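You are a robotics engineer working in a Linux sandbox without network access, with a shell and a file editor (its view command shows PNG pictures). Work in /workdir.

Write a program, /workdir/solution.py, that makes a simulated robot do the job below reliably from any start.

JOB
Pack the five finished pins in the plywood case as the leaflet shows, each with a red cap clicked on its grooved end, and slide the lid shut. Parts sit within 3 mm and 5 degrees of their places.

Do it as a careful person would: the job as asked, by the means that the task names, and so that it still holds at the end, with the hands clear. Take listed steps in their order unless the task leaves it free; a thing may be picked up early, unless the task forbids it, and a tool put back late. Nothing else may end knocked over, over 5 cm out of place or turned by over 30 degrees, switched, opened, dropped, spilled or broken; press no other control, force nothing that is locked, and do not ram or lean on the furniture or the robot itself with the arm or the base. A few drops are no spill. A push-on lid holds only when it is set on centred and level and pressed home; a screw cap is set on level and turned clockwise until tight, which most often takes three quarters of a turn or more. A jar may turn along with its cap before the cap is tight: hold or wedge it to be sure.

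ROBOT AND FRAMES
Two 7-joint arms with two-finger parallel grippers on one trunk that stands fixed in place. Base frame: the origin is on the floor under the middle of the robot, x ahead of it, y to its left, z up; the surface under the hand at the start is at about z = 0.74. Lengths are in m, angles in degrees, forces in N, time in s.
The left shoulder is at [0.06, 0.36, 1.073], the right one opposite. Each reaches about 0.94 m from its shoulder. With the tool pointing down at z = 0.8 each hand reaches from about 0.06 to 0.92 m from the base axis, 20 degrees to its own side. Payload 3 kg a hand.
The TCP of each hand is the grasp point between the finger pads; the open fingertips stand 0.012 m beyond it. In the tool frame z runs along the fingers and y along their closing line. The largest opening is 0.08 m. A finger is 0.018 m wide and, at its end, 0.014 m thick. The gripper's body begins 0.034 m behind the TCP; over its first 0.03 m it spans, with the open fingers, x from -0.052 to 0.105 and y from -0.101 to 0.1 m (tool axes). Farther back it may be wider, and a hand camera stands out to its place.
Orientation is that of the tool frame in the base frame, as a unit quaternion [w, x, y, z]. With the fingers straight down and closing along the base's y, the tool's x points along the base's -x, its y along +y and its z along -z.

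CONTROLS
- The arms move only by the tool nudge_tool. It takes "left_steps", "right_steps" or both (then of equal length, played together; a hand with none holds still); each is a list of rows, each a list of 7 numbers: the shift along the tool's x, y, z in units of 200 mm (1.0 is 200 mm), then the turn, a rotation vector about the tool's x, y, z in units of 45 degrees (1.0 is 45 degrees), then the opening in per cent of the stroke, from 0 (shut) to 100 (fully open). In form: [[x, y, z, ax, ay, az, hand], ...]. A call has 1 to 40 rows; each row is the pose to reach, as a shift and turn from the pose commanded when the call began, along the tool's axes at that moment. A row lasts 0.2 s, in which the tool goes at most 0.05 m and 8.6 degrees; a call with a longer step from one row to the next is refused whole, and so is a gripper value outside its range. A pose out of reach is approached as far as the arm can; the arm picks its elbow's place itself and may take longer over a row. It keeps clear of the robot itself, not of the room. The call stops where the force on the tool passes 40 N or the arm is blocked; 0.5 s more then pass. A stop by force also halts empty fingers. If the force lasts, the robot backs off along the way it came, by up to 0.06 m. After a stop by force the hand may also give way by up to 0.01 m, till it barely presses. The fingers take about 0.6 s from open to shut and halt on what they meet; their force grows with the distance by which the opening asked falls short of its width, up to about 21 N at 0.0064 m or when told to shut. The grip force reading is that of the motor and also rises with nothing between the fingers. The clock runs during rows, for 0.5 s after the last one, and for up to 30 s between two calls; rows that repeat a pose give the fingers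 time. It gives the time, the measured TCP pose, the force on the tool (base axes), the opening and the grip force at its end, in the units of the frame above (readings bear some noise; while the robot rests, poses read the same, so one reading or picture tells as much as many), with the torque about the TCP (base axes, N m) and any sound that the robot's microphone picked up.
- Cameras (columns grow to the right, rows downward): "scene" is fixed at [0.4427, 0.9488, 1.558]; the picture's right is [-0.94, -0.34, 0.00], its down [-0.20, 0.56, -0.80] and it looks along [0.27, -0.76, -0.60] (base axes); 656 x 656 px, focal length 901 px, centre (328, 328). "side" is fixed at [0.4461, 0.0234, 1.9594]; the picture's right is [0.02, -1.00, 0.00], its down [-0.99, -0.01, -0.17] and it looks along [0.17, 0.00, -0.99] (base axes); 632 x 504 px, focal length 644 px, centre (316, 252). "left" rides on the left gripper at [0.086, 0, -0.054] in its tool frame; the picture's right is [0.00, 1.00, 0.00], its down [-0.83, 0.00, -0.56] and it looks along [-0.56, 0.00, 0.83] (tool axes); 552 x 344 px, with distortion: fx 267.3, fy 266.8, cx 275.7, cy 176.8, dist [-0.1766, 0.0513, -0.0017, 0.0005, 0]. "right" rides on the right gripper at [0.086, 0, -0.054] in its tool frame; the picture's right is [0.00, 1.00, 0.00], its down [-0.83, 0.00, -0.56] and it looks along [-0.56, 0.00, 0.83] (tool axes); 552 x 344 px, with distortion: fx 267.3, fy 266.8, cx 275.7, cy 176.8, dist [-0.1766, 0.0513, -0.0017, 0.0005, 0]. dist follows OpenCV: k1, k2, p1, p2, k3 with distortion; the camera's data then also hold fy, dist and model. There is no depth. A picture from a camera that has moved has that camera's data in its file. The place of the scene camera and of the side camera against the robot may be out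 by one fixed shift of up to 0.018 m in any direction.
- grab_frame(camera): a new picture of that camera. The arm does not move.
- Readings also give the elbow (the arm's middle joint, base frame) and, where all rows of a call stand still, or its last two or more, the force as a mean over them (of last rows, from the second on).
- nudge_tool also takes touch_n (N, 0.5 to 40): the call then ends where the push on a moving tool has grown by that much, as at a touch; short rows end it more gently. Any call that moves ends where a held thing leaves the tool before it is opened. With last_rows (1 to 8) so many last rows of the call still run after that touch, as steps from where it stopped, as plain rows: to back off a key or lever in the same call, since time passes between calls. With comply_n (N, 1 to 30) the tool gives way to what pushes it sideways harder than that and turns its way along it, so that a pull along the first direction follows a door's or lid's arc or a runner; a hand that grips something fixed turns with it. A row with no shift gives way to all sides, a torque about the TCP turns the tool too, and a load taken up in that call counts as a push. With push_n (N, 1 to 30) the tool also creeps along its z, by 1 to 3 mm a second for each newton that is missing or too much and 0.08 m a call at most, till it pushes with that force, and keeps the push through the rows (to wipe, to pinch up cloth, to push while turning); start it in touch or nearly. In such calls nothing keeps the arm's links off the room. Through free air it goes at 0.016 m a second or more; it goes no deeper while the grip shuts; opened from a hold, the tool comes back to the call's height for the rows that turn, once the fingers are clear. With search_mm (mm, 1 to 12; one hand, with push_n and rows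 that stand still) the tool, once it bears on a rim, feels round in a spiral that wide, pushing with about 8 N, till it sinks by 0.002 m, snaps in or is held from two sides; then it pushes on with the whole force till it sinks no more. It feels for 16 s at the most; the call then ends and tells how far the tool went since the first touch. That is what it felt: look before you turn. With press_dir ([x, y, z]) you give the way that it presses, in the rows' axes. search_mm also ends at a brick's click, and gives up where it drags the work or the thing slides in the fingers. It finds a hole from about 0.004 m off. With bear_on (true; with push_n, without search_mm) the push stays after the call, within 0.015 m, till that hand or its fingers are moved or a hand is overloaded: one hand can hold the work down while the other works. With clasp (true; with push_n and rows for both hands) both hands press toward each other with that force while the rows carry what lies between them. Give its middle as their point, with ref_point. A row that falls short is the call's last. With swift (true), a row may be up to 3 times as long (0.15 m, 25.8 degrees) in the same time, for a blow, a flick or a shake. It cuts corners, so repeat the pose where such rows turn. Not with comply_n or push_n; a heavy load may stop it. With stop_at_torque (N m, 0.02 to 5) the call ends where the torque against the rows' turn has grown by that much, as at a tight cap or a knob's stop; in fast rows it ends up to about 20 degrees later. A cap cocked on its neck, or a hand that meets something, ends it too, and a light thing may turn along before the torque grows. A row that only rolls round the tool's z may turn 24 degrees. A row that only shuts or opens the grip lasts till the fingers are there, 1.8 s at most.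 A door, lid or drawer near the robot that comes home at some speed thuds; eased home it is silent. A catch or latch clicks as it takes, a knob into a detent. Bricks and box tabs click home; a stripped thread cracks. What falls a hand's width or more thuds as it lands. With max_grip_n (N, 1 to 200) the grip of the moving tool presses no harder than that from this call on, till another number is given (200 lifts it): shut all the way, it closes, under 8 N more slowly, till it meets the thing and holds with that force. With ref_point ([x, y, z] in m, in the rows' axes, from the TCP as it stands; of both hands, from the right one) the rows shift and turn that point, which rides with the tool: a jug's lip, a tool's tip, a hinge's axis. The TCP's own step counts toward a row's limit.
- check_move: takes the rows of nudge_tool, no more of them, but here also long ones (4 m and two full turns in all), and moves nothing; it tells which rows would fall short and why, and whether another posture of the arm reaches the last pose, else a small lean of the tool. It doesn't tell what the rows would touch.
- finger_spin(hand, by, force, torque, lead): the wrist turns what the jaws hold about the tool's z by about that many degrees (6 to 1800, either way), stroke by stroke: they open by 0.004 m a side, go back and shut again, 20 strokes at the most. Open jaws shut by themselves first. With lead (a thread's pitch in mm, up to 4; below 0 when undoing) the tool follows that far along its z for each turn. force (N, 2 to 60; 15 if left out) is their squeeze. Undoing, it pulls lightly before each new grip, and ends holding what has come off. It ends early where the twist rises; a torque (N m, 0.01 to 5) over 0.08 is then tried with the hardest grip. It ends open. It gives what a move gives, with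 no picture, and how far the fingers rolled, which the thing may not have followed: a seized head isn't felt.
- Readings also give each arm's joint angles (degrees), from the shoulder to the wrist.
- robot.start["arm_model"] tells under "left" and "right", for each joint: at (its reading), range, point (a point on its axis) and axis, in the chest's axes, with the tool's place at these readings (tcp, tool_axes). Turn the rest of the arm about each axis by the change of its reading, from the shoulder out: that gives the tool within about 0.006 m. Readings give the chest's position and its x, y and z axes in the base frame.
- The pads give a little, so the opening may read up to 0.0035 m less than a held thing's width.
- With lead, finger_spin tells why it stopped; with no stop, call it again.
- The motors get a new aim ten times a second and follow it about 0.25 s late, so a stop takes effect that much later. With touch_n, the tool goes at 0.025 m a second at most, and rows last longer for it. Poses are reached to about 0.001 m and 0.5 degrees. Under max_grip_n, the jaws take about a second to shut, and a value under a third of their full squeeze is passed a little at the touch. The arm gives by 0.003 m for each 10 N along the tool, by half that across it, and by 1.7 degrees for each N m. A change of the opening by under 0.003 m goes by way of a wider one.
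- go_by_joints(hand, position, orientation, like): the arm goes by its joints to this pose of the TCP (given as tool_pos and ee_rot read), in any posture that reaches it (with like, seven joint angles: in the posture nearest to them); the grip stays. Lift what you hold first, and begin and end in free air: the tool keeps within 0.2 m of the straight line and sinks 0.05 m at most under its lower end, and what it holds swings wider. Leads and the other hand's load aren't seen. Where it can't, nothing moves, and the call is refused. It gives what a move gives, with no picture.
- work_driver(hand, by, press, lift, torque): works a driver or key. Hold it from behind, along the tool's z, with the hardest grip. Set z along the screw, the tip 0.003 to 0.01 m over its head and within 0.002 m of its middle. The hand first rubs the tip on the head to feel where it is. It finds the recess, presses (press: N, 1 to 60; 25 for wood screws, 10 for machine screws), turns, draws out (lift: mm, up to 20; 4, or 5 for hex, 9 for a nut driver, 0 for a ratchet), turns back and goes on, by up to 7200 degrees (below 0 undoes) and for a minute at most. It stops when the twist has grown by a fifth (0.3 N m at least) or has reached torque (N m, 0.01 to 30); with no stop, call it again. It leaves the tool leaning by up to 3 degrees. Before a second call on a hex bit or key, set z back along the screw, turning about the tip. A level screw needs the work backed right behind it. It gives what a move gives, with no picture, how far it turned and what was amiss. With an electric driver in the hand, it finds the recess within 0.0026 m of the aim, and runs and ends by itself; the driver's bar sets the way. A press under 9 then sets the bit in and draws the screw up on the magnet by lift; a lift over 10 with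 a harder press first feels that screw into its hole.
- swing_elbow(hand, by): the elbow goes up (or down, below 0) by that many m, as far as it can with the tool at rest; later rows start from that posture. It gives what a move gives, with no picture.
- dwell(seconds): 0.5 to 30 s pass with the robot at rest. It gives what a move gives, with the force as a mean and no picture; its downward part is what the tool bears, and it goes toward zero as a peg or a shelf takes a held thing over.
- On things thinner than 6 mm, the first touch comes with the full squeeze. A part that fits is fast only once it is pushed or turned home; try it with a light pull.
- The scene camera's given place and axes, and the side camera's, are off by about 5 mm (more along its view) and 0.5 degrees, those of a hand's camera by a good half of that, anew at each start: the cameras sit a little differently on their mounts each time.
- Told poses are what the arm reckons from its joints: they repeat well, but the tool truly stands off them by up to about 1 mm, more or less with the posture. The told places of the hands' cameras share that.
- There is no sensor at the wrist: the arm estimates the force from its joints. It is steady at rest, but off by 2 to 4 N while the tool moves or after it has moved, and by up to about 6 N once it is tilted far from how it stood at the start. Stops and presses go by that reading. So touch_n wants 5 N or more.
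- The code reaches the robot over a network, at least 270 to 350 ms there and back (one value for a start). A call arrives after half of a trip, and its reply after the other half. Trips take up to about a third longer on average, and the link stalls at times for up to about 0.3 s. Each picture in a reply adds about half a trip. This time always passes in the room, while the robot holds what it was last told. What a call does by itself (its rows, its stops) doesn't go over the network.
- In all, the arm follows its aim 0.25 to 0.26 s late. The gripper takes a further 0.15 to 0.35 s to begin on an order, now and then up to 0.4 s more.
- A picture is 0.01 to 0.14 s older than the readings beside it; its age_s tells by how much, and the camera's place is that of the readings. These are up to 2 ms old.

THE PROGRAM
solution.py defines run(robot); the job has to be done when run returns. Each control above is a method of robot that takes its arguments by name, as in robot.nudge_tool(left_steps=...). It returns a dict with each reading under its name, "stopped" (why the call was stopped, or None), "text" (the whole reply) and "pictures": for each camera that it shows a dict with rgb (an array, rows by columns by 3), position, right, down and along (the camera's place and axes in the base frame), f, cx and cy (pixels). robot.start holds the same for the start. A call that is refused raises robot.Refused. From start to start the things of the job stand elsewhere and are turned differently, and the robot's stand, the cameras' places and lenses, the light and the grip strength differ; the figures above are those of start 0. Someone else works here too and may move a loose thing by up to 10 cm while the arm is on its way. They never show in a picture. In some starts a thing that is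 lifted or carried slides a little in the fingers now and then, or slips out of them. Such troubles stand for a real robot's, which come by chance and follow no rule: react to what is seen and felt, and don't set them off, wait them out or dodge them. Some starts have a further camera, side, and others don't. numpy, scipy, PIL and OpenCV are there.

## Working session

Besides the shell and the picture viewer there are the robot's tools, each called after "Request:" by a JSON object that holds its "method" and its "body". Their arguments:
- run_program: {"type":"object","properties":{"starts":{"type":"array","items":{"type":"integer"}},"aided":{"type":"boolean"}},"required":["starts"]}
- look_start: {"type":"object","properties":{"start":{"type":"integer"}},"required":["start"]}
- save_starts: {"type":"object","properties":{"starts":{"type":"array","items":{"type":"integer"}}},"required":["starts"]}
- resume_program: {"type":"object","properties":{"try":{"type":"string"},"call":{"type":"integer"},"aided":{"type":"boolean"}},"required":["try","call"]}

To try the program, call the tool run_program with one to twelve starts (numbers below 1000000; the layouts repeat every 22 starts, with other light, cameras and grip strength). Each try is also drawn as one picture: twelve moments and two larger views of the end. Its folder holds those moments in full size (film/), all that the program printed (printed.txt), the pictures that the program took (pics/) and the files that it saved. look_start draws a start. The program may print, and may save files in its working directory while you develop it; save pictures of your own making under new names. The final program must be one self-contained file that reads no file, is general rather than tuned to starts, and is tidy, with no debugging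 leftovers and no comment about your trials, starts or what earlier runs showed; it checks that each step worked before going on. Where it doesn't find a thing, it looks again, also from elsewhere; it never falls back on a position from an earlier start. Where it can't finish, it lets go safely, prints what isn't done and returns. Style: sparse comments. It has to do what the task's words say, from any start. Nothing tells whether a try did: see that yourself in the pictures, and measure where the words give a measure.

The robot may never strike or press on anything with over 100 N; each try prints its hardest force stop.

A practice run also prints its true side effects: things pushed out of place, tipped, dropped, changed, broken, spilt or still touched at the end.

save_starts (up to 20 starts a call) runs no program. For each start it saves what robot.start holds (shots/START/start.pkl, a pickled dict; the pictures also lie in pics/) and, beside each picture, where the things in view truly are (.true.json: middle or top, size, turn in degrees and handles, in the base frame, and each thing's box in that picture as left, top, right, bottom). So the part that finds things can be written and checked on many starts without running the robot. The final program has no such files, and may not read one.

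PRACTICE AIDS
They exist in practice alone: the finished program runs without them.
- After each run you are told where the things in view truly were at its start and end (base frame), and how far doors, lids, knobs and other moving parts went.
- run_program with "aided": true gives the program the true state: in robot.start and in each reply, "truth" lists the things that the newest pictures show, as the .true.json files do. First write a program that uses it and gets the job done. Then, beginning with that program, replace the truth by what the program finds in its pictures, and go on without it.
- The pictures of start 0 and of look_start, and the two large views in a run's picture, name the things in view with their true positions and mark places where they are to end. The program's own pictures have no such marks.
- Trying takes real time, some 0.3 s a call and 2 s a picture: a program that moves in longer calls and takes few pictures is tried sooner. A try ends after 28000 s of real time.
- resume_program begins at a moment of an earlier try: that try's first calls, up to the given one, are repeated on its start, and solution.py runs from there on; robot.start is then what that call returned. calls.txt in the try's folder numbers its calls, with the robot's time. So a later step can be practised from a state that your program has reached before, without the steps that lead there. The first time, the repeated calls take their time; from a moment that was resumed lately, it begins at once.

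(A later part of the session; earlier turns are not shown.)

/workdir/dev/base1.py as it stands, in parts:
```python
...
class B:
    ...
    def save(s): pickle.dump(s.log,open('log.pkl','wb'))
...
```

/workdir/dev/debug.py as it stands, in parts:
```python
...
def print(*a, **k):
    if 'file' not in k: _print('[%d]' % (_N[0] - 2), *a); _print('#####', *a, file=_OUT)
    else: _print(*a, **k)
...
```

View /workdir/view/a.png

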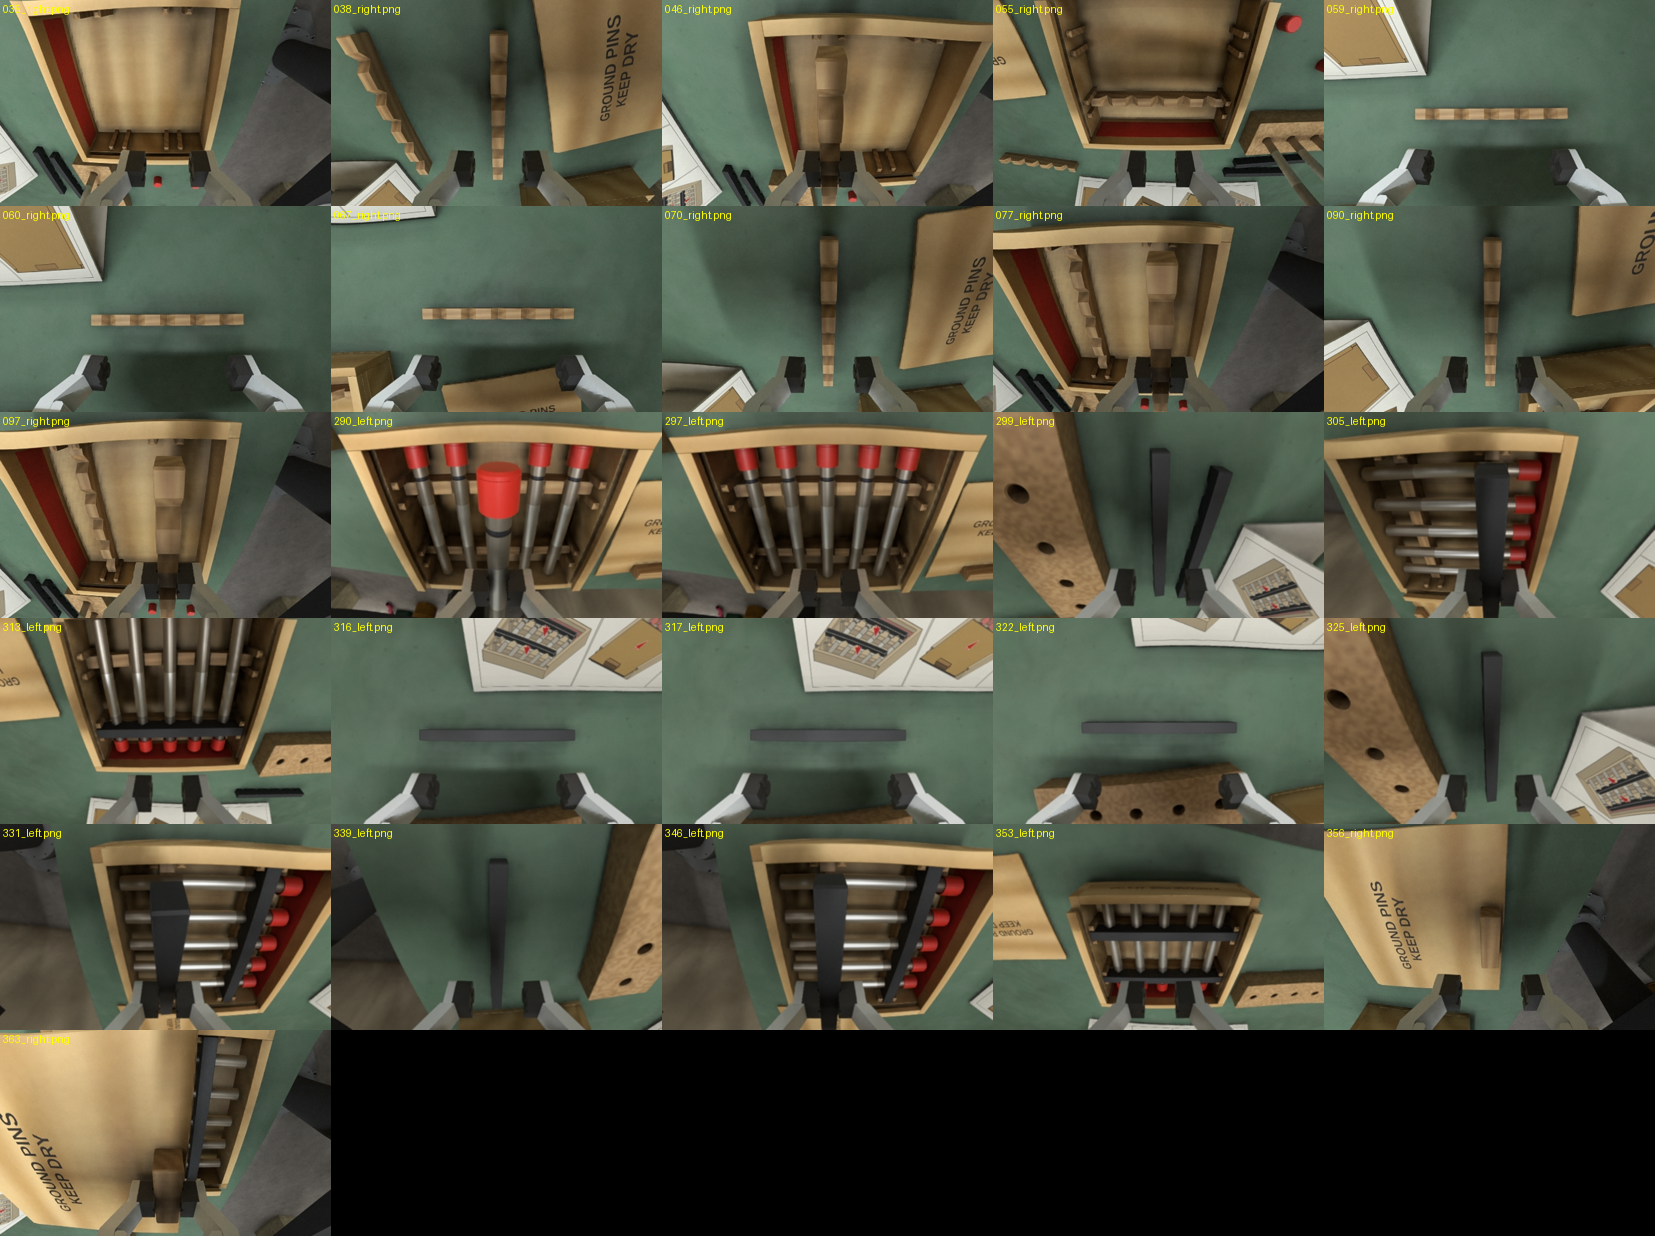

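View /workdir/view/b.png

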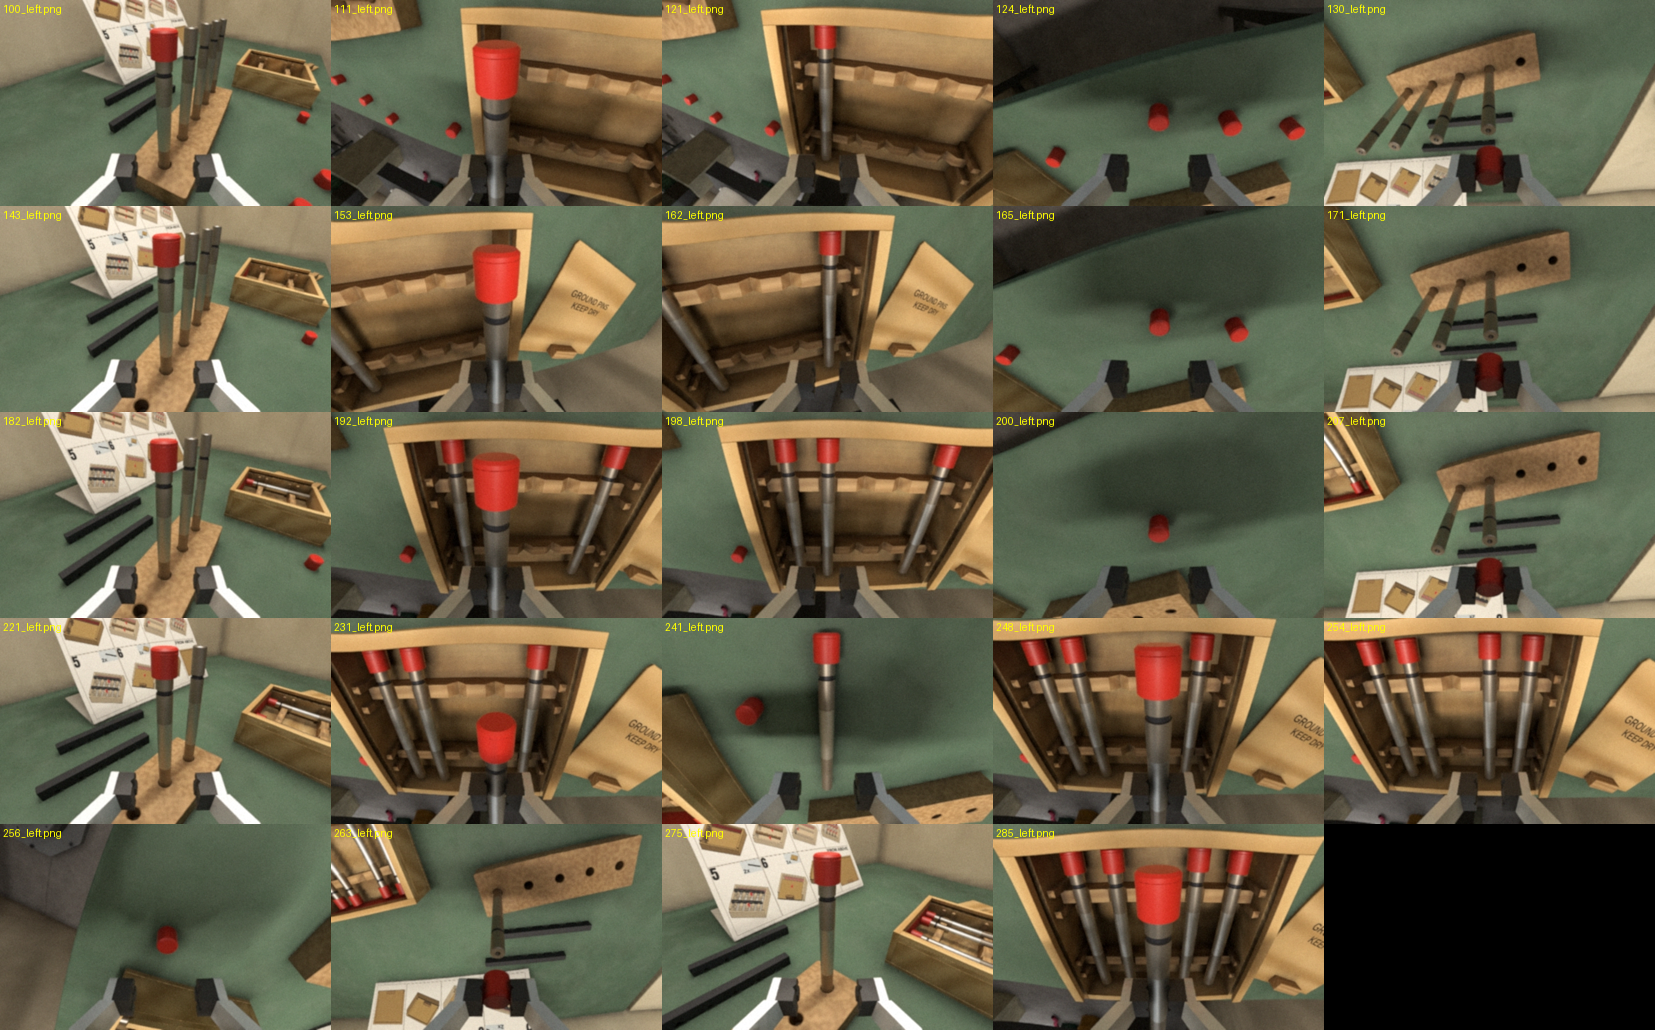

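View /workdir/view/c.png

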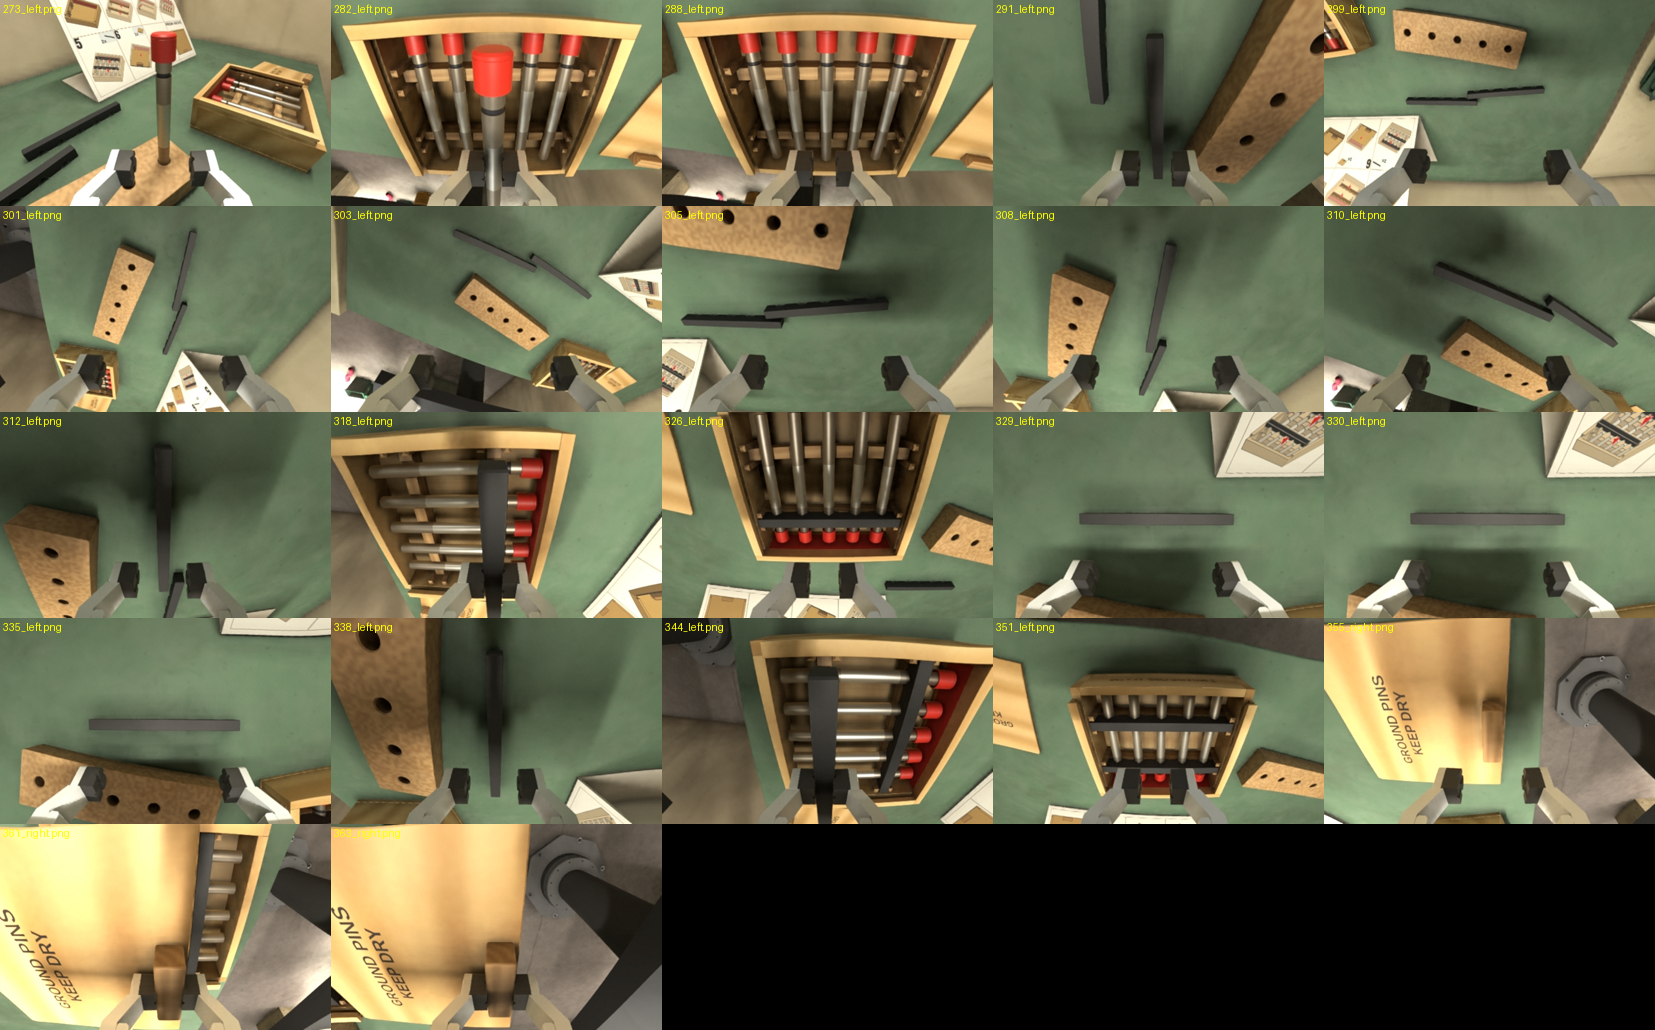

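Request:
{"method": "run_program", "body": {"starts": [328,329,330,331,332,333,334,335,336,337,338,339]}}

```text
start 328: the program ran to its end; ended at 701 s after 328 calls; force stops 0; side effects: none; picture: runs/065_start328/film.png
truly, at the start (base frame, m): plywood case middle [0.753, -0.026, 0.769], turned -110.0 degrees; beech comb middle [0.811, -0.246, 0.75], turned -87.0 degrees; black comb middle [0.842, 0.211, 0.748], turned -90.0 degrees; beech comb middle [0.848, -0.266, 0.75], turned -89.0 degrees; black comb middle [0.931, 0.225, 0.748], turned -105.0 degrees; finished steel pin middle [0.763, 0.375, 0.823], turned -88.0 degrees; finished steel pin middle [0.764, 0.33, 0.823], turned -88.0 degrees; finished steel pin middle [0.766, 0.285, 0.823], turned -88.0 degrees; finished steel pin middle [0.767, 0.24, 0.823], turned -88.0 degrees; finished steel pin middle [0.768, 0.195, 0.823], turned -88.0 degrees; sliding plywood lid middle [0.68, -0.325, 0.752], turned -96.0 degrees; red end cap middle [0.688, 0.219, 0.749], turned -124.0 degrees; red end cap middle [0.585, 0.324, 0.749], turned -114.0 degrees; red end cap middle [0.627, 0.267, 0.749], turned -81.0 degrees; red end cap middle [0.635, 0.216, 0.749], turned -96.0 degrees; red end cap middle [0.608, 0.116, 0.749], turned -105.0 degrees
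truly, at the end (base frame, m): plywood case middle [0.752, -0.024, 0.769], turned -110.0 degrees; beech comb middle [0.788, -0.037, 0.756], turned 70.0 degrees; black comb middle [0.788, -0.037, 0.775], turned -110.0 degrees; beech comb middle [0.716, -0.011, 0.756], turned -110.0 degrees; black comb middle [0.716, -0.011, 0.775], turned -110.0 degrees; finished steel pin middle [0.774, 0.036, 0.766], turned -110.0 degrees; finished steel pin middle [0.729, -0.084, 0.766], turned -110.0 degrees; finished steel pin middle [0.762, 0.006, 0.766], turned -110.0 degrees; finished steel pin middle [0.74, -0.054, 0.766], turned -110.0 degrees; finished steel pin middle [0.752, -0.024, 0.766], turned -110.0 degrees; sliding plywood lid middle [0.748, -0.023, 0.798], turned -110.0 degrees; red end cap middle [0.794, -0.108, 0.766], turned -110.0 degrees; red end cap middle [0.839, 0.012, 0.766], turned -110.0 degrees; red end cap middle [0.804, -0.078, 0.766], turned -110.0 degrees; red end cap middle [0.827, -0.018, 0.766], turned -110.0 degrees; red end cap middle [0.816, -0.048, 0.766], turned -110.0 degrees

start 329: the program ran to its end; ended at 691 s after 315 calls; force stops 0; side effects: none; picture: runs/065_start329/film.png
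truly, at the start (base frame, m): plywood case middle [0.81, -0.049, 0.769], turned -89.0 degrees; beech comb middle [0.797, -0.25, 0.75], turned -90.0 degrees; black comb middle [0.846, 0.232, 0.748], turned -90.0 degrees; beech comb middle [0.852, -0.273, 0.75], turned -72.0 degrees; black comb middle [0.891, 0.155, 0.748], turned -101.0 degrees; finished steel pin middle [0.765, 0.33, 0.823], turned -105.0 degrees; finished steel pin middle [0.754, 0.287, 0.823], turned -105.0 degrees; finished steel pin middle [0.742, 0.243, 0.823], turned -105.0 degrees; finished steel pin middle [0.731, 0.2, 0.823], turned -105.0 degrees; finished steel pin middle [0.72, 0.156, 0.823], turned -105.0 degrees; sliding plywood lid middle [0.656, -0.368, 0.752], turned -73.0 degrees; red end cap middle [0.589, 0.306, 0.749], turned -71.0 degrees; red end cap middle [0.556, 0.185, 0.749], turned -96.0 degrees; red end cap middle [0.598, 0.256, 0.749], turned -107.0 degrees; red end cap middle [0.647, 0.083, 0.749], turned -71.0 degrees; red end cap middle [0.596, 0.028, 0.749], turned -58.0 degrees
truly, at the end (base frame, m): plywood case middle [0.81, -0.049, 0.769], turned -89.0 degrees; beech comb middle [0.848, -0.048, 0.756], turned -89.0 degrees; black comb middle [0.848, -0.048, 0.775], turned -89.0 degrees; beech comb middle [0.772, -0.05, 0.756], turned -89.0 degrees; black comb middle [0.772, -0.05, 0.775], turned -89.0 degrees; finished steel pin middle [0.807, 0.015, 0.766], turned -89.0 degrees; finished steel pin middle [0.81, -0.113, 0.766], turned -89.0 degrees; finished steel pin middle [0.808, -0.017, 0.766], turned -89.0 degrees; finished steel pin middle [0.81, -0.081, 0.766], turned -89.0 degrees; finished steel pin middle [0.809, -0.049, 0.766], turned -89.0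 degrees; sliding plywood lid middle [0.806, -0.049, 0.798], turned -89.0 degrees; red end cap middle [0.877, -0.016, 0.766], turned -89.0 degrees; red end cap middle [0.876, 0.016, 0.766], turned -89.0 degrees; red end cap middle [0.879, -0.112, 0.766], turned -89.0 degrees; red end cap middle [0.878, -0.048, 0.766], turned 91.0 degrees; red end cap middle [0.879, -0.08, 0.766], turned -89.0 degrees

start 330: the program ran to its end; ended at 742 s after 334 calls; force stops 0; side effects: none; picture: runs/065_start330/film.png
truly, at the start (base frame, m): plywood case middle [0.792, -0.037, 0.769], turned -96.0 degrees; beech comb middle [0.912, -0.25, 0.75], turned -95.0 degrees; black comb middle [0.847, 0.217, 0.748], turned -91.0 degrees; beech comb middle [0.847, -0.279, 0.75], turned -111.0 degrees; black comb middle [0.881, 0.178, 0.748], turned -89.0 degrees; finished steel pin middle [0.72, 0.37, 0.823], turned -78.0 degrees; finished steel pin middle [0.73, 0.326, 0.823], turned -78.0 degrees; finished steel pin middle [0.739, 0.282, 0.823], turned -78.0 degrees; finished steel pin middle [0.749, 0.238, 0.823], turned -78.0 degrees; finished steel pin middle [0.758, 0.194, 0.823], turned -78.0 degrees; sliding plywood lid middle [0.666, -0.317, 0.752], turned -100.0 degrees; red end cap middle [0.57, 0.32, 0.749], turned -119.0 degrees; red end cap middle [0.557, 0.226, 0.749], turned -90.0 degrees; red end cap middle [0.591, 0.239, 0.749], turned -77.0 degrees; red end cap middle [0.581, 0.14, 0.749], turned -96.0 degrees; red end cap middle [0.631, 0.091, 0.749], turned -105.0 degrees
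truly, at the end (base frame, m): plywood case middle [0.792, -0.036, 0.769], turned -96.0 degrees; beech comb middle [0.754, -0.033, 0.756], turned -95.0 degrees; black comb middle [0.83, -0.04, 0.775], turned 85.0 degrees; beech comb middle [0.83, -0.04, 0.756], turned -95.0 degrees; black comb middle [0.753, -0.033, 0.775], turned 85.0 degrees; finished steel pin middle [0.798, 0.027, 0.766], turned -95.0 degrees; finished steel pin middle [0.785, -0.1, 0.766], turned -95.0 degrees; finished steel pin middle [0.794, -0.005, 0.766], turned -95.0 degrees; finished steel pin middle [0.787, -0.068, 0.766], turned -95.0 degrees; finished steel pin middle [0.791, -0.036, 0.766], turned -95.0 degrees; sliding plywood lid middle [0.787, -0.036, 0.798], turned -96.0 degrees; red end cap middle [0.853, -0.107, 0.766], turned -95.0 degrees; red end cap middle [0.866, 0.021, 0.766], turned -96.0 degrees; red end cap middle [0.863, -0.011, 0.766], turned -95.0 degrees; red end cap middle [0.856, -0.075, 0.766], turned -95.0 degrees; red end cap middle [0.859, -0.043, 0.766], turned -96.0 degrees
Setback: the lid left the fingers.

start 331: the program ran to its end; ended at 657 s after 306 calls; force stops 0; side effects: none; picture: runs/065_start331/film.png
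truly, at the start (base frame, m): plywood case middle [0.751, -0.005, 0.769], turned -105.0 degrees; beech comb middle [0.789, -0.263, 0.75], turned -87.0 degrees; black comb middle [0.837, 0.239, 0.748], turned -89.0 degrees; beech comb middle [0.849, -0.267, 0.75], turned -95.0 degrees; black comb middle [0.919, 0.182, 0.748], turned -115.0 degrees; finished steel pin middle [0.739, 0.336, 0.823], turned -83.0 degrees; finished steel pin middle [0.744, 0.291, 0.823], turned -83.0 degrees; finished steel pin middle [0.75, 0.246, 0.823], turned -83.0 degrees; finished steel pin middle [0.755, 0.202, 0.823], turned -83.0 degrees; finished steel pin middle [0.76, 0.157, 0.823], turned -83.0 degrees; sliding plywood lid middle [0.661, -0.351, 0.752], turned -76.0 degrees; red end cap middle [0.555, 0.202, 0.749], turned -107.0 degrees; red end cap middle [0.607, 0.297, 0.749], turned -100.0 degrees; red end cap middle [0.558, 0.162, 0.749], turned -83.0 degrees; red end cap middle [0.66, 0.259, 0.749], turned -119.0 degrees; red end cap middle [0.594, 0.078, 0.749], turned -56.0 degrees
truly, at the end (base frame, m): plywood case middle [0.75, -0.006, 0.769], turned -105.0 degrees; beech comb middle [0.787, -0.016, 0.756], turned -105.0 degrees; black comb middle [0.786, -0.016, 0.775], turned -105.0 degrees; beech comb middle [0.713, 0.004, 0.756], turned 75.0 degrees; black comb middle [0.713, 0.004, 0.775], turned 75.0 degrees; finished steel pin middle [0.767, 0.056, 0.766], turned -105.0 degrees; finished steel pin middle [0.732, -0.068, 0.766], turned -105.0 degrees; finished steel pin middle [0.757, 0.025, 0.766], turned -105.0 degrees; finished steel pin middle [0.74, -0.037, 0.766], turned -105.0 degrees; finished steel pin middle [0.748, -0.006, 0.766], turned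 -105.0 degrees; sliding plywood lid middle [0.746, -0.004, 0.798], turned -105.0 degrees; red end cap middle [0.807, -0.054, 0.766], turned -105.0 degrees; red end cap middle [0.833, 0.038, 0.766], turned -105.0 degrees; red end cap middle [0.824, 0.007, 0.766], turned 75.0 degrees; red end cap middle [0.799, -0.085, 0.766], turned -105.0 degrees; red end cap middle [0.815, -0.023, 0.766], turned 75.0 degrees

start 332: the program ran to its end; ended at 755 s after 338 calls; force stops 0; side effects: none; picture: runs/065_start332/film.png
truly, at the start (base frame, m): plywood case middle [0.75, -0.029, 0.769], turned -82.0 degrees; beech comb middle [0.877, -0.288, 0.75], turned -85.0 degrees; black comb middle [0.84, 0.199, 0.748], turned -97.0 degrees; beech comb middle [0.811, -0.281, 0.75], turned -97.0 degrees; black comb middle [0.923, 0.235, 0.748], turned -112.0 degrees; finished steel pin middle [0.755, 0.339, 0.823], turned -98.0 degrees; finished steel pin middle [0.75, 0.294, 0.823], turned -98.0 degrees; finished steel pin middle [0.744, 0.25, 0.823], turned -98.0 degrees; finished steel pin middle [0.738, 0.205, 0.823], turned -98.0 degrees; finished steel pin middle [0.732, 0.161, 0.823], turned -98.0 degrees; sliding plywood lid middle [0.657, -0.329, 0.752], turned -65.0 degrees; red end cap middle [0.576, 0.327, 0.749], turned -120.0 degrees; red end cap middle [0.628, 0.324, 0.749], turned -62.0 degrees; red end cap middle [0.559, 0.199, 0.749], turned -92.0 degrees; red end cap middle [0.588, 0.137, 0.749], turned -122.0 degrees; red end cap middle [0.648, 0.147, 0.749], turned -53.0 degrees
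truly, at the end (base frame, m): plywood case middle [0.749, -0.029, 0.769], turned -82.0 degrees; beech comb middle [0.712, -0.034, 0.756], turned -82.0 degrees; black comb middle [0.787, -0.024, 0.775], turned 98.0 degrees; beech comb middle [0.787, -0.024, 0.756], turned -82.0 degrees; black comb middle [0.712, -0.034, 0.775], turned 98.0 degrees; finished steel pin middle [0.74, 0.034, 0.766], turned -82.0 degrees; finished steel pin middle [0.758, -0.092, 0.766], turned -82.0 degrees; finished steel pin middle [0.744, 0.003, 0.766], turned -82.0 degrees; finished steel pin middle [0.753, -0.061, 0.766], turned -82.0 degrees; finished steel pin middle [0.748, -0.029, 0.766], turned -82.0 degrees; sliding plywood lid middle [0.745, -0.03, 0.798], turned -82.0 degrees; red end cap middle [0.826, -0.083, 0.766], turned -82.0 degrees; red end cap middle [0.812, 0.012, 0.766], turned -82.0 degrees; red end cap middle [0.809, 0.044, 0.766], turned -82.0 degrees; red end cap middle [0.821, -0.051, 0.766], turned -82.0 degrees; red end cap middle [0.816, -0.02, 0.766], turned 98.0 degrees
Setback: the capped pin has shifted in the fingers.

start 333: the program ran to its end; ended at 747 s after 338 calls; force stops 0; side effects: none; picture: runs/065_start333/film.png
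truly, at the start (base frame, m): plywood case middle [0.785, -0.041, 0.769], turned -85.0 degrees; beech comb middle [0.79, -0.299, 0.75], turned -89.0 degrees; black comb middle [0.836, 0.186, 0.748], turned -83.0 degrees; beech comb middle [0.865, -0.248, 0.75], turned -75.0 degrees; black comb middle [0.881, 0.212, 0.748], turned -86.0 degrees; finished steel pin middle [0.735, 0.314, 0.823], turned -84.0 degrees; finished steel pin middle [0.74, 0.269, 0.823], turned -84.0 degrees; finished steel pin middle [0.745, 0.224, 0.823], turned -84.0 degrees; finished steel pin middle [0.75, 0.18, 0.823], turned -84.0 degrees; finished steel pin middle [0.755, 0.135, 0.823], turned -84.0 degrees; sliding plywood lid middle [0.642, -0.281, 0.752], turned -92.0 degrees; red end cap middle [0.58, 0.256, 0.749], turned -106.0 degrees; red end cap middle [0.618, 0.327, 0.749], turned -81.0 degrees; red end cap middle [0.574, 0.176, 0.749], turned -123.0 degrees; red end cap middle [0.565, 0.113, 0.749], turned -68.0 degrees; red end cap middle [0.619, 0.191, 0.749], turned -60.0 degrees
truly, at the end (base frame, m): plywood case middle [0.785, -0.04, 0.769], turned -85.0 degrees; beech comb middle [0.823, -0.037, 0.756], turned -85.0 degrees; black comb middle [0.823, -0.037, 0.775], turned -85.0 degrees; beech comb middle [0.747, -0.044, 0.756], turned -85.0 degrees; black comb middle [0.747, -0.044, 0.775], turned -85.0 degrees; finished steel pin middle [0.779, 0.023, 0.766], turned -85.0 degrees; finished steel pin middle [0.789, -0.104, 0.766], turned -85.0 degrees; finished steel pin middle [0.781, -0.009, 0.766], turned -85.0 degrees; finished steel pin middle [0.787, -0.072, 0.766], turned -85.0 degrees; finished steel pin middle [0.785, -0.04, 0.766], turned -85.0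 degrees; sliding plywood lid middle [0.781, -0.041, 0.798], turned -85.0 degrees; red end cap middle [0.847, 0.029, 0.766], turned -85.0 degrees; red end cap middle [0.855, -0.066, 0.766], turned -85.0 degrees; red end cap middle [0.853, -0.034, 0.766], turned -85.0 degrees; red end cap middle [0.85, -0.002, 0.766], turned -85.0 degrees; red end cap middle [0.858, -0.098, 0.766], turned -85.0 degrees
Setback: the beech comb left the fingers.

start 334: the program ran to its end; ended at 823 s after 396 calls; force stops 0; side effects: none; picture: runs/065_start334/film.png
truly, at the start (base frame, m): plywood case middle [0.78, -0.031, 0.769], turned -86.0 degrees; beech comb middle [0.798, -0.233, 0.75], turned -91.0 degrees; black comb middle [0.839, 0.193, 0.748], turned -93.0 degrees; beech comb middle [0.898, -0.234, 0.75], turned -61.0 degrees; black comb middle [0.895, 0.17, 0.748], turned -73.0 degrees; finished steel pin middle [0.77, 0.309, 0.823], turned -110.0 degrees; finished steel pin middle [0.755, 0.266, 0.823], turned -110.0 degrees; finished steel pin middle [0.739, 0.224, 0.823], turned -110.0 degrees; finished steel pin middle [0.724, 0.182, 0.823], turned -110.0 degrees; finished steel pin middle [0.708, 0.14, 0.823], turned -110.0 degrees; sliding plywood lid middle [0.626, -0.323, 0.752], turned -89.0 degrees; red end cap middle [0.557, 0.293, 0.749], turned -71.0 degrees; red end cap middle [0.576, 0.201, 0.749], turned -93.0 degrees; red end cap middle [0.605, 0.282, 0.749], turned -57.0 degrees; red end cap middle [0.633, 0.223, 0.749], turned -91.0 degrees; red end cap middle [0.613, 0.095, 0.749], turned -56.0 degrees
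truly, at the end (base frame, m): plywood case middle [0.681, -0.057, 0.769], turned -84.0 degrees; beech comb middle [0.719, -0.052, 0.756], turned -84.0 degrees; black comb middle [0.839, 0.193, 0.748], turned -93.0 degrees; beech comb middle [0.644, -0.06, 0.756], turned -84.0 degrees; black comb middle [0.895, 0.17, 0.748], turned -73.0 degrees; finished steel pin middle [0.674, 0.007, 0.766], turned -84.0 degrees; finished steel pin middle [0.687, -0.12, 0.766], turned -84.0 degrees; finished steel pin middle [0.677, -0.025, 0.766], turned -84.0 degrees; finished steel pin middle [0.724, 0.182, 0.823], turned -110.0 degrees; finished steel pin middle [0.708, 0.14, 0.823], turned -110.0 degrees; sliding plywood lid middle [0.626, -0.323, 0.752], turned -89.0 degrees; red end cap middle [0.745, -0.017, 0.766], turned -84.0 degrees; red end cap middle [0.649, 0.226, 0.749], turned -92.0 degrees; red end cap middle [0.755, -0.113, 0.766], turned -84.0 degrees; red end cap middle [0.742, 0.015, 0.766], turned -84.0 degrees; red end cap middle [0.613, 0.095, 0.749], turned -56.0 degrees
Setback: the cap left the fingers.
Setback: the cap did not click.
Setback: the cap did not click.
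Setback: the cap did not click.
Setback: the cap did not click.
Setback: the cap did not click.
Setback: the cap did not click.
Setback: the cap did not click.
Setback: the cap did not click.
Setback: the cap did not click.
Not done, as there were too many setbacks. Still to go in: 2 x capped pin, 2 x black comb, 1 x lid.

start 335: the program ran to its end; ended at 706 s after 327 calls; force stops 0; side effects: none; picture: runs/065_start335/film.png
truly, at the start (base frame, m): plywood case middle [0.755, -0.014, 0.769], turned -82.0 degrees; beech comb middle [0.889, -0.251, 0.75], turned -92.0 degrees; black comb middle [0.842, 0.245, 0.748], turned -95.0 degrees; beech comb middle [0.833, -0.265, 0.75], turned -108.0 degrees; black comb middle [0.886, 0.149, 0.748], turned -95.0 degrees; finished steel pin middle [0.744, 0.392, 0.823], turned -83.0 degrees; finished steel pin middle [0.749, 0.347, 0.823], turned -83.0 degrees; finished steel pin middle [0.754, 0.303, 0.823], turned -83.0 degrees; finished steel pin middle [0.76, 0.258, 0.823], turned -83.0 degrees; finished steel pin middle [0.765, 0.213, 0.823], turned -83.0 degrees; sliding plywood lid middle [0.68, -0.323, 0.752], turned -82.0 degrees; red end cap middle [0.674, 0.275, 0.749], turned -123.0 degrees; red end cap middle [0.589, 0.277, 0.749], turned -111.0 degrees; red end cap middle [0.595, 0.139, 0.749], turned -60.0 degrees; red end cap middle [0.572, 0.191, 0.749], turned -112.0 degrees; red end cap middle [0.568, 0.081, 0.749], turned -63.0 degrees
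truly, at the end (base frame, m): plywood case middle [0.753, -0.013, 0.769], turned -82.0 degrees; beech comb middle [0.716, -0.019, 0.756], turned -82.0 degrees; black comb middle [0.791, -0.008, 0.775], turned -82.0 degrees; beech comb middle [0.791, -0.008, 0.756], turned -82.0 degrees; black comb middle [0.715, -0.019, 0.775], turned -82.0 degrees; finished steel pin middle [0.744, 0.05, 0.766], turned -82.0 degrees; finished steel pin middle [0.762, -0.077, 0.766], turned -82.0 degrees; finished steel pin middle [0.748, 0.018, 0.766], turned -82.0 degrees; finished steel pin middle [0.757, -0.045, 0.766], turned -82.0 degrees; finished steel pin middle [0.751, -0.014, 0.766], turned -82.0 degrees; sliding plywood lid middle [0.749, -0.014, 0.798], turned -82.0 degrees; red end cap middle [0.816, 0.028, 0.766], turned -82.0 degrees; red end cap middle [0.83, -0.067, 0.766], turned -82.0 degrees; red end cap middle [0.825, -0.035, 0.766], turned -83.0 degrees; red end cap middle [0.812, 0.06, 0.766], turned -82.0 degrees; red end cap middle [0.82, -0.004, 0.766], turned 98.0 degrees
Setback: the lid left the fingers.

start 336: the program ran to its end; ended at 686 s after 323 calls; force stops 0; side effects: none; picture: runs/065_start336/film.png
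truly, at the start (base frame, m): plywood case middle [0.798, -0.045, 0.769], turned -89.0 degrees; beech comb middle [0.904, -0.251, 0.75], turned -106.0 degrees; black comb middle [0.849, 0.226, 0.748], turned -93.0 degrees; beech comb middle [0.795, -0.291, 0.75], turned -88.0 degrees; black comb middle [0.919, 0.233, 0.748], turned -67.0 degrees; finished steel pin middle [0.757, 0.337, 0.823], turned -84.0 degrees; finished steel pin middle [0.761, 0.292, 0.823], turned -84.0 degrees; finished steel pin middle [0.766, 0.247, 0.823], turned -84.0 degrees; finished steel pin middle [0.771, 0.202, 0.823], turned -84.0 degrees; finished steel pin middle [0.776, 0.158, 0.823], turned -84.0 degrees; sliding plywood lid middle [0.646, -0.347, 0.752], turned -75.0 degrees; red end cap middle [0.557, 0.307, 0.749], turned -97.0 degrees; red end cap middle [0.685, 0.166, 0.749], turned -61.0 degrees; red end cap middle [0.585, 0.128, 0.749], turned -121.0 degrees; red end cap middle [0.588, 0.208, 0.749], turned -61.0 degrees; red end cap middle [0.592, 0.17, 0.749], turned -59.0 degrees
truly, at the end (base frame, m): plywood case middle [0.798, -0.045, 0.769], turned -89.0 degrees; beech comb middle [0.759, -0.046, 0.756], turned -89.0 degrees; black comb middle [0.836, -0.044, 0.775], turned -89.0 degrees; beech comb middle [0.836, -0.044, 0.756], turned -89.0 degrees; black comb middle [0.759, -0.046, 0.775], turned -89.0 degrees; finished steel pin middle [0.795, 0.019, 0.766], turned -89.0 degrees; finished steel pin middle [0.797, -0.109, 0.766], turned -89.0 degrees; finished steel pin middle [0.796, -0.013, 0.766], turned -89.0 degrees; finished steel pin middle [0.797, -0.077, 0.766], turned -89.0 degrees; finished steel pin middle [0.797, -0.045, 0.766], turned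 -89.0 degrees; sliding plywood lid middle [0.793, -0.045, 0.798], turned -89.0 degrees; red end cap middle [0.864, 0.02, 0.766], turned -89.0 degrees; red end cap middle [0.866, -0.108, 0.766], turned -89.0 degrees; red end cap middle [0.866, -0.076, 0.766], turned -89.0 degrees; red end cap middle [0.865, -0.012, 0.766], turned 91.0 degrees; red end cap middle [0.866, -0.044, 0.766], turned -89.0 degrees

start 337: the program ran to its end; ended at 666 s after 305 calls; force stops 0; side effects: none; picture: runs/065_start337/film.png
truly, at the start (base frame, m): plywood case middle [0.754, 0.006, 0.769], turned -82.0 degrees; beech comb middle [0.888, -0.263, 0.75], turned -92.0 degrees; black comb middle [0.842, 0.266, 0.748], turned -88.0 degrees; beech comb middle [0.837, -0.271, 0.75], turned -82.0 degrees; black comb middle [0.904, 0.202, 0.748], turned -81.0 degrees; finished steel pin middle [0.763, 0.381, 0.823], turned -92.0 degrees; finished steel pin middle [0.762, 0.336, 0.823], turned -92.0 degrees; finished steel pin middle [0.76, 0.291, 0.823], turned -92.0 degrees; finished steel pin middle [0.758, 0.246, 0.823], turned -92.0 degrees; finished steel pin middle [0.756, 0.201, 0.823], turned -92.0 degrees; sliding plywood lid middle [0.688, -0.335, 0.752], turned -91.0 degrees; red end cap middle [0.56, 0.284, 0.749], turned -65.0 degrees; red end cap middle [0.55, 0.202, 0.749], turned -94.0 degrees; red end cap middle [0.646, 0.254, 0.749], turned -103.0 degrees; red end cap middle [0.682, 0.158, 0.749], turned -89.0 degrees; red end cap middle [0.616, 0.144, 0.749], turned -66.0 degrees
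truly, at the end (base frame, m): plywood case middle [0.702, 0.001, 0.769], turned -83.0 degrees; beech comb middle [0.665, -0.004, 0.756], turned -83.0 degrees; black comb middle [0.74, 0.005, 0.775], turned 97.0 degrees; beech comb middle [0.74, 0.005, 0.756], turned -83.0 degrees; black comb middle [0.664, -0.004, 0.775], turned -83.0 degrees; finished steel pin middle [0.694, 0.064, 0.766], turned -83.0 degrees; finished steel pin middle [0.709, -0.063, 0.766], turned -83.0 degrees; finished steel pin middle [0.697, 0.032, 0.766], turned -83.0 degrees; finished steel pin middle [0.705, -0.031, 0.766], turned -83.0 degrees; finished steel pin middle [0.702, 0.001, 0.766], turned -83.0 degrees; sliding plywood lid middle [0.698, 0.0, 0.798], turned -83.0 degrees; red end cap middle [0.766, 0.04, 0.766], turned -83.0 degrees; red end cap middle [0.763, 0.072, 0.766], turned -83.0 degrees; red end cap middle [0.778, -0.055, 0.766], turned -83.0 degrees; red end cap middle [0.77, 0.009, 0.766], turned 97.0 degrees; red end cap middle [0.773, -0.023, 0.766], turned 97.0 degrees

start 338: the program ran to its end; ended at 658 s after 304 calls; force stops 0; side effects: none; picture: runs/065_start338/film.png
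truly, at the start (base frame, m): plywood case middle [0.78, -0.042, 0.769], turned -81.0 degrees; beech comb middle [0.8, -0.266, 0.75], turned -95.0 degrees; black comb middle [0.846, 0.202, 0.748], turned -84.0 degrees; beech comb middle [0.903, -0.279, 0.75], turned -89.0 degrees; black comb middle [0.886, 0.193, 0.748], turned -90.0 degrees; finished steel pin middle [0.744, 0.306, 0.823], turned -83.0 degrees; finished steel pin middle [0.749, 0.261, 0.823], turned -83.0 degrees; finished steel pin middle [0.755, 0.217, 0.823], turned -83.0 degrees; finished steel pin middle [0.76, 0.172, 0.823], turned -83.0 degrees; finished steel pin middle [0.765, 0.127, 0.823], turned -83.0 degrees; sliding plywood lid middle [0.671, -0.312, 0.752], turned -79.0 degrees; red end cap middle [0.624, 0.333, 0.749], turned -70.0 degrees; red end cap middle [0.722, 0.362, 0.749], turned -79.0 degrees; red end cap middle [0.565, 0.173, 0.749], turned -122.0 degrees; red end cap middle [0.607, 0.088, 0.749], turned -76.0 degrees; red end cap middle [0.646, 0.173, 0.749], turned -97.0 degrees
truly, at the end (base frame, m): plywood case middle [0.779, -0.044, 0.769], turned -81.0 degrees; beech comb middle [0.817, -0.038, 0.756], turned -81.0 degrees; black comb middle [0.817, -0.038, 0.775], turned -81.0 degrees; beech comb middle [0.742, -0.049, 0.756], turned -81.0 degrees; black comb middle [0.741, -0.049, 0.775], turned -81.0 degrees; finished steel pin middle [0.769, 0.02, 0.766], turned -81.0 degrees; finished steel pin middle [0.788, -0.107, 0.766], turned -81.0 degrees; finished steel pin middle [0.773, -0.012, 0.766], turned -81.0 degrees; finished steel pin middle [0.784, -0.075, 0.766], turned -81.0 degrees; finished steel pin middle [0.778, -0.044, 0.766], turned -81.0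 degrees; sliding plywood lid middle [0.775, -0.045, 0.798], turned -81.0 degrees; red end cap middle [0.856, -0.096, 0.766], turned -81.0 degrees; red end cap middle [0.846, -0.033, 0.766], turned -82.0 degrees; red end cap middle [0.837, 0.03, 0.766], turned -81.0 degrees; red end cap middle [0.852, -0.065, 0.766], turned 99.0 degrees; red end cap middle [0.842, -0.002, 0.766], turned -81.0 degrees

start 339: the program ran to its end; ended at 681 s after 315 calls; force stops 0; side effects: none; picture: runs/065_start339/film.png
truly, at the start (base frame, m): plywood case middle [0.832, 0.0, 0.769], turned -91.0 degrees; beech comb middle [0.778, -0.215, 0.75], turned -78.0 degrees; black comb middle [0.83, 0.217, 0.748], turned -90.0 degrees; beech comb middle [0.843, -0.253, 0.75], turned -98.0 degrees; black comb middle [0.894, 0.258, 0.748], turned -91.0 degrees; finished steel pin middle [0.697, 0.328, 0.823], turned -86.0 degrees; finished steel pin middle [0.7, 0.283, 0.823], turned -86.0 degrees; finished steel pin middle [0.703, 0.238, 0.823], turned -86.0 degrees; finished steel pin middle [0.706, 0.193, 0.823], turned -86.0 degrees; finished steel pin middle [0.709, 0.149, 0.823], turned -86.0 degrees; sliding plywood lid middle [0.64, -0.317, 0.752], turned -81.0 degrees; red end cap middle [0.576, 0.361, 0.749], turned -103.0 degrees; red end cap middle [0.588, 0.318, 0.749], turned -85.0 degrees; red end cap middle [0.559, 0.19, 0.749], turned -86.0 degrees; red end cap middle [0.608, 0.234, 0.749], turned -118.0 degrees; red end cap middle [0.704, 0.045, 0.749], turned -115.0 degrees
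truly, at the end (base frame, m): plywood case middle [0.819, -0.003, 0.769], turned -91.0 degrees; beech comb middle [0.857, -0.004, 0.756], turned -91.0 degrees; black comb middle [0.856, -0.004, 0.775], turned -91.0 degrees; beech comb middle [0.78, -0.003, 0.756], turned -91.0 degrees; black comb middle [0.78, -0.003, 0.775], turned -91.0 degrees; finished steel pin middle [0.819, 0.061, 0.766], turned -91.0 degrees; finished steel pin middle [0.817, -0.067, 0.766], turned -91.0 degrees; finished steel pin middle [0.818, 0.029, 0.766], turned -91.0 degrees; finished steel pin middle [0.817, -0.035, 0.766], turned -91.0 degrees; finished steel pin middle [0.818, -0.003, 0.766], turned -91.0 degrees; sliding plywood lid middle [0.814, -0.003, 0.798], turned -91.0 degrees; red end cap middle [0.887, 0.028, 0.766], turned -91.0 degrees; red end cap middle [0.886, -0.036, 0.766], turned -91.0 degrees; red end cap middle [0.888, 0.06, 0.766], turned -91.0 degrees; red end cap middle [0.886, -0.068, 0.766], turned -91.0 degrees; red end cap middle [0.887, -0.004, 0.766], turned -91.0 degrees
```

```bash
cd /workdir; cat > tools/sheet.py <<'EOF'
from PIL import Image, ImageDraw
import glob,sys
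run,a,b,out=sys.argv[1],int(sys.argv[2]),int(sys.argv[3]),sys.argv[4]
fs=sorted(f for f in glob.glob(f'runs/{run}/pics/*.png') if f.endswith(('_left.png','_right.png')) and a<=int(f.split('/')[-1][:3])<=b)[:20]
C=4; w,h=480,299
W=Image.new('RGB',(w*C,h*((len(fs)+C-1)//C)))
for i,f in enumerate(fs):
    im=Image.open(f).resize((w,h)); ImageDraw.Draw(im).text((3,3),f.split('/')[-1],fill=(255,255,0)); W.paste(im,(w*(i%C),h*(i//C)))
W.save(out); print(run,len(fs))
EOF
./py tools/sheet.py 065_start334 205 300 view/a.png; ./py tools/sheet.py 065_start337 15 32 view/b.png; grep -n -i "cap" src/b_shapes.py src/c_vision.py src/d_*.py src/e_arm.py src/f_bench.py src/g_plans.py | grep -v "capped" | cut -c1-190
```

```text
065_start334 11
065_start337 6
src/b_shapes.py:74:PIN_LEVEL, PIN_FOOT, PIN_LENGTH, CAPPED_LENGTH, HOLE_PITCH = 26.5, 8.0, 150.0, 153.0, 45.0
src/b_shapes.py:119:def cap_profile(z):
src/b_shapes.py:131:    'cap': Shape((17, 17, 18), [drum(7.0, (0.5, 17.5))], turned=[cap_profile(0)], spacing=1.0),
src/b_shapes.py:134:                        turned=[PIN_PROFILE, cap_profile(CAPPED_LENGTH - 18)], spacing=1.5),
src/c_vision.py:193:    about, turns = inv(thing.pose) @ shift(*thing.middle()[:3, 3]), thing.kind != 'cap' or not thing.stands()
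src/c_vision.py:209:    give = (1.5, 0.6, 1.5, 1, 1, 0.5) if kind == 'cap' else (3, 0.6, 1.5, 1, 4, 0.5)
src/d_search.py:70:    'cap': Search('red', (15, 15, 18), (0,), 0.75),
src/d_search.py:79:    spans = (3, 3, 0, 0, 0, 0) if kind == 'cap' else (4, 5, 0, 0, 0, 2)
src/d_search.py:80:    give = ON_TABLE if kind != 'cap' else (6, 6, 0, 0, 0, 0)
src/d_stray.py:6:    'cap': Stray((), (), [(0, 0, 9)], [(0, 0, 9)]),
src/d_stray.py:36:            cap = drum(11, thing.shape.size[2] + np.array([-20, 2]))
src/d_stray.py:37:            cv2.fillConvexPoly(colours, cv2.convexHull(shot.project(apply(thing.pose, cap)).astype(np.int32)), 0)
src/d_stray.py:115:    if kind == 'cap':
src/d_stray.py:128:    """How much darker a cap's upper end is in its middle than at its rim, in the near picture that faces it most."""
src/d_stray.py:136:def right_way_round(shots, cap, others):
src/d_stray.py:137:    """A cap's pose, turned end for end if its hollow end was taken for the closed one."""
src/d_stray.py:138:    return min((cap, moved(cap, (0, 0, 0, 180, 0, 0), SHAPES['cap'].middle)), key=lambda pose: hollowness(shots, pose, others))
src/d_stray.py:147:    level = pose[2, 2] > (0.9 if kind == 'cap' else 0.99) and abs(pose[2, 3] - TABLE) < drop
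src/d_stray.py:166:        swing = 20 if kind == 'cap' else 4
src/d_stray.py:174:    return Thing(kind, squared(kind, right_way_round(shots, thing.pose, known) if kind == 'cap' else thing.pose), thing.score)
src/f_bench.py:79:        fallen_cap = thing.kind == 'cap' and not thing.stands()
src/f_bench.py:80:        thing.pose = right_way_round([shot], best.pose, self.around(thing)) if fallen_cap else best.pose
src/f_bench.py:107:            if pin.score > 0.7 and red_at(shots, table, apply(pin.pose, [(0, 0, CAPPED_LENGTH - 9)])):
src/f_bench.py:111:            home = self.hole(self.drawn) @ shift(z=CAPPED_LENGTH - 18)
src/f_bench.py:112:            cap = fit(shots, kind, home @ shift(z=7), (2, 2, 6, 3, 3, 0), (2, 2, 8, 0, 0, 0), others=self.loose)
src/f_bench.py:113:            if cap.score > SEARCHES[kind].least and red_at(shots, table, apply(cap.pose, [(0, 0, 9)])):
src/g_plans.py:30:    if kind == 'cap':
src/g_plans.py:109:            or covers(end, size, thing.cloud(), margin + (36 if thing.kind == 'cap' else 4))]
src/g_plans.py:151:        if load.kind == 'cap':
src/g_plans.py:166:        if part.kind == 'cap':
src/g_plans.py:171:    spots = grid(range(560, 831, 15), range(-60 if load.kind == 'cap' else -480, 481, 15)).reshape(-1, 2)
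src/g_plans.py:255:    hooked = bar.kind not in ('cap', 'lid') and bar.lowest() < TABLE + 3 and best_hook(arm, bar, bench.cloud())
src/g_plans.py:289:    for pitch, offset in product((0, 15, 30, 42), [0] if thing.kind == 'cap' else (16, -16, 48, -48)):
```

View /workdir/view/a.png

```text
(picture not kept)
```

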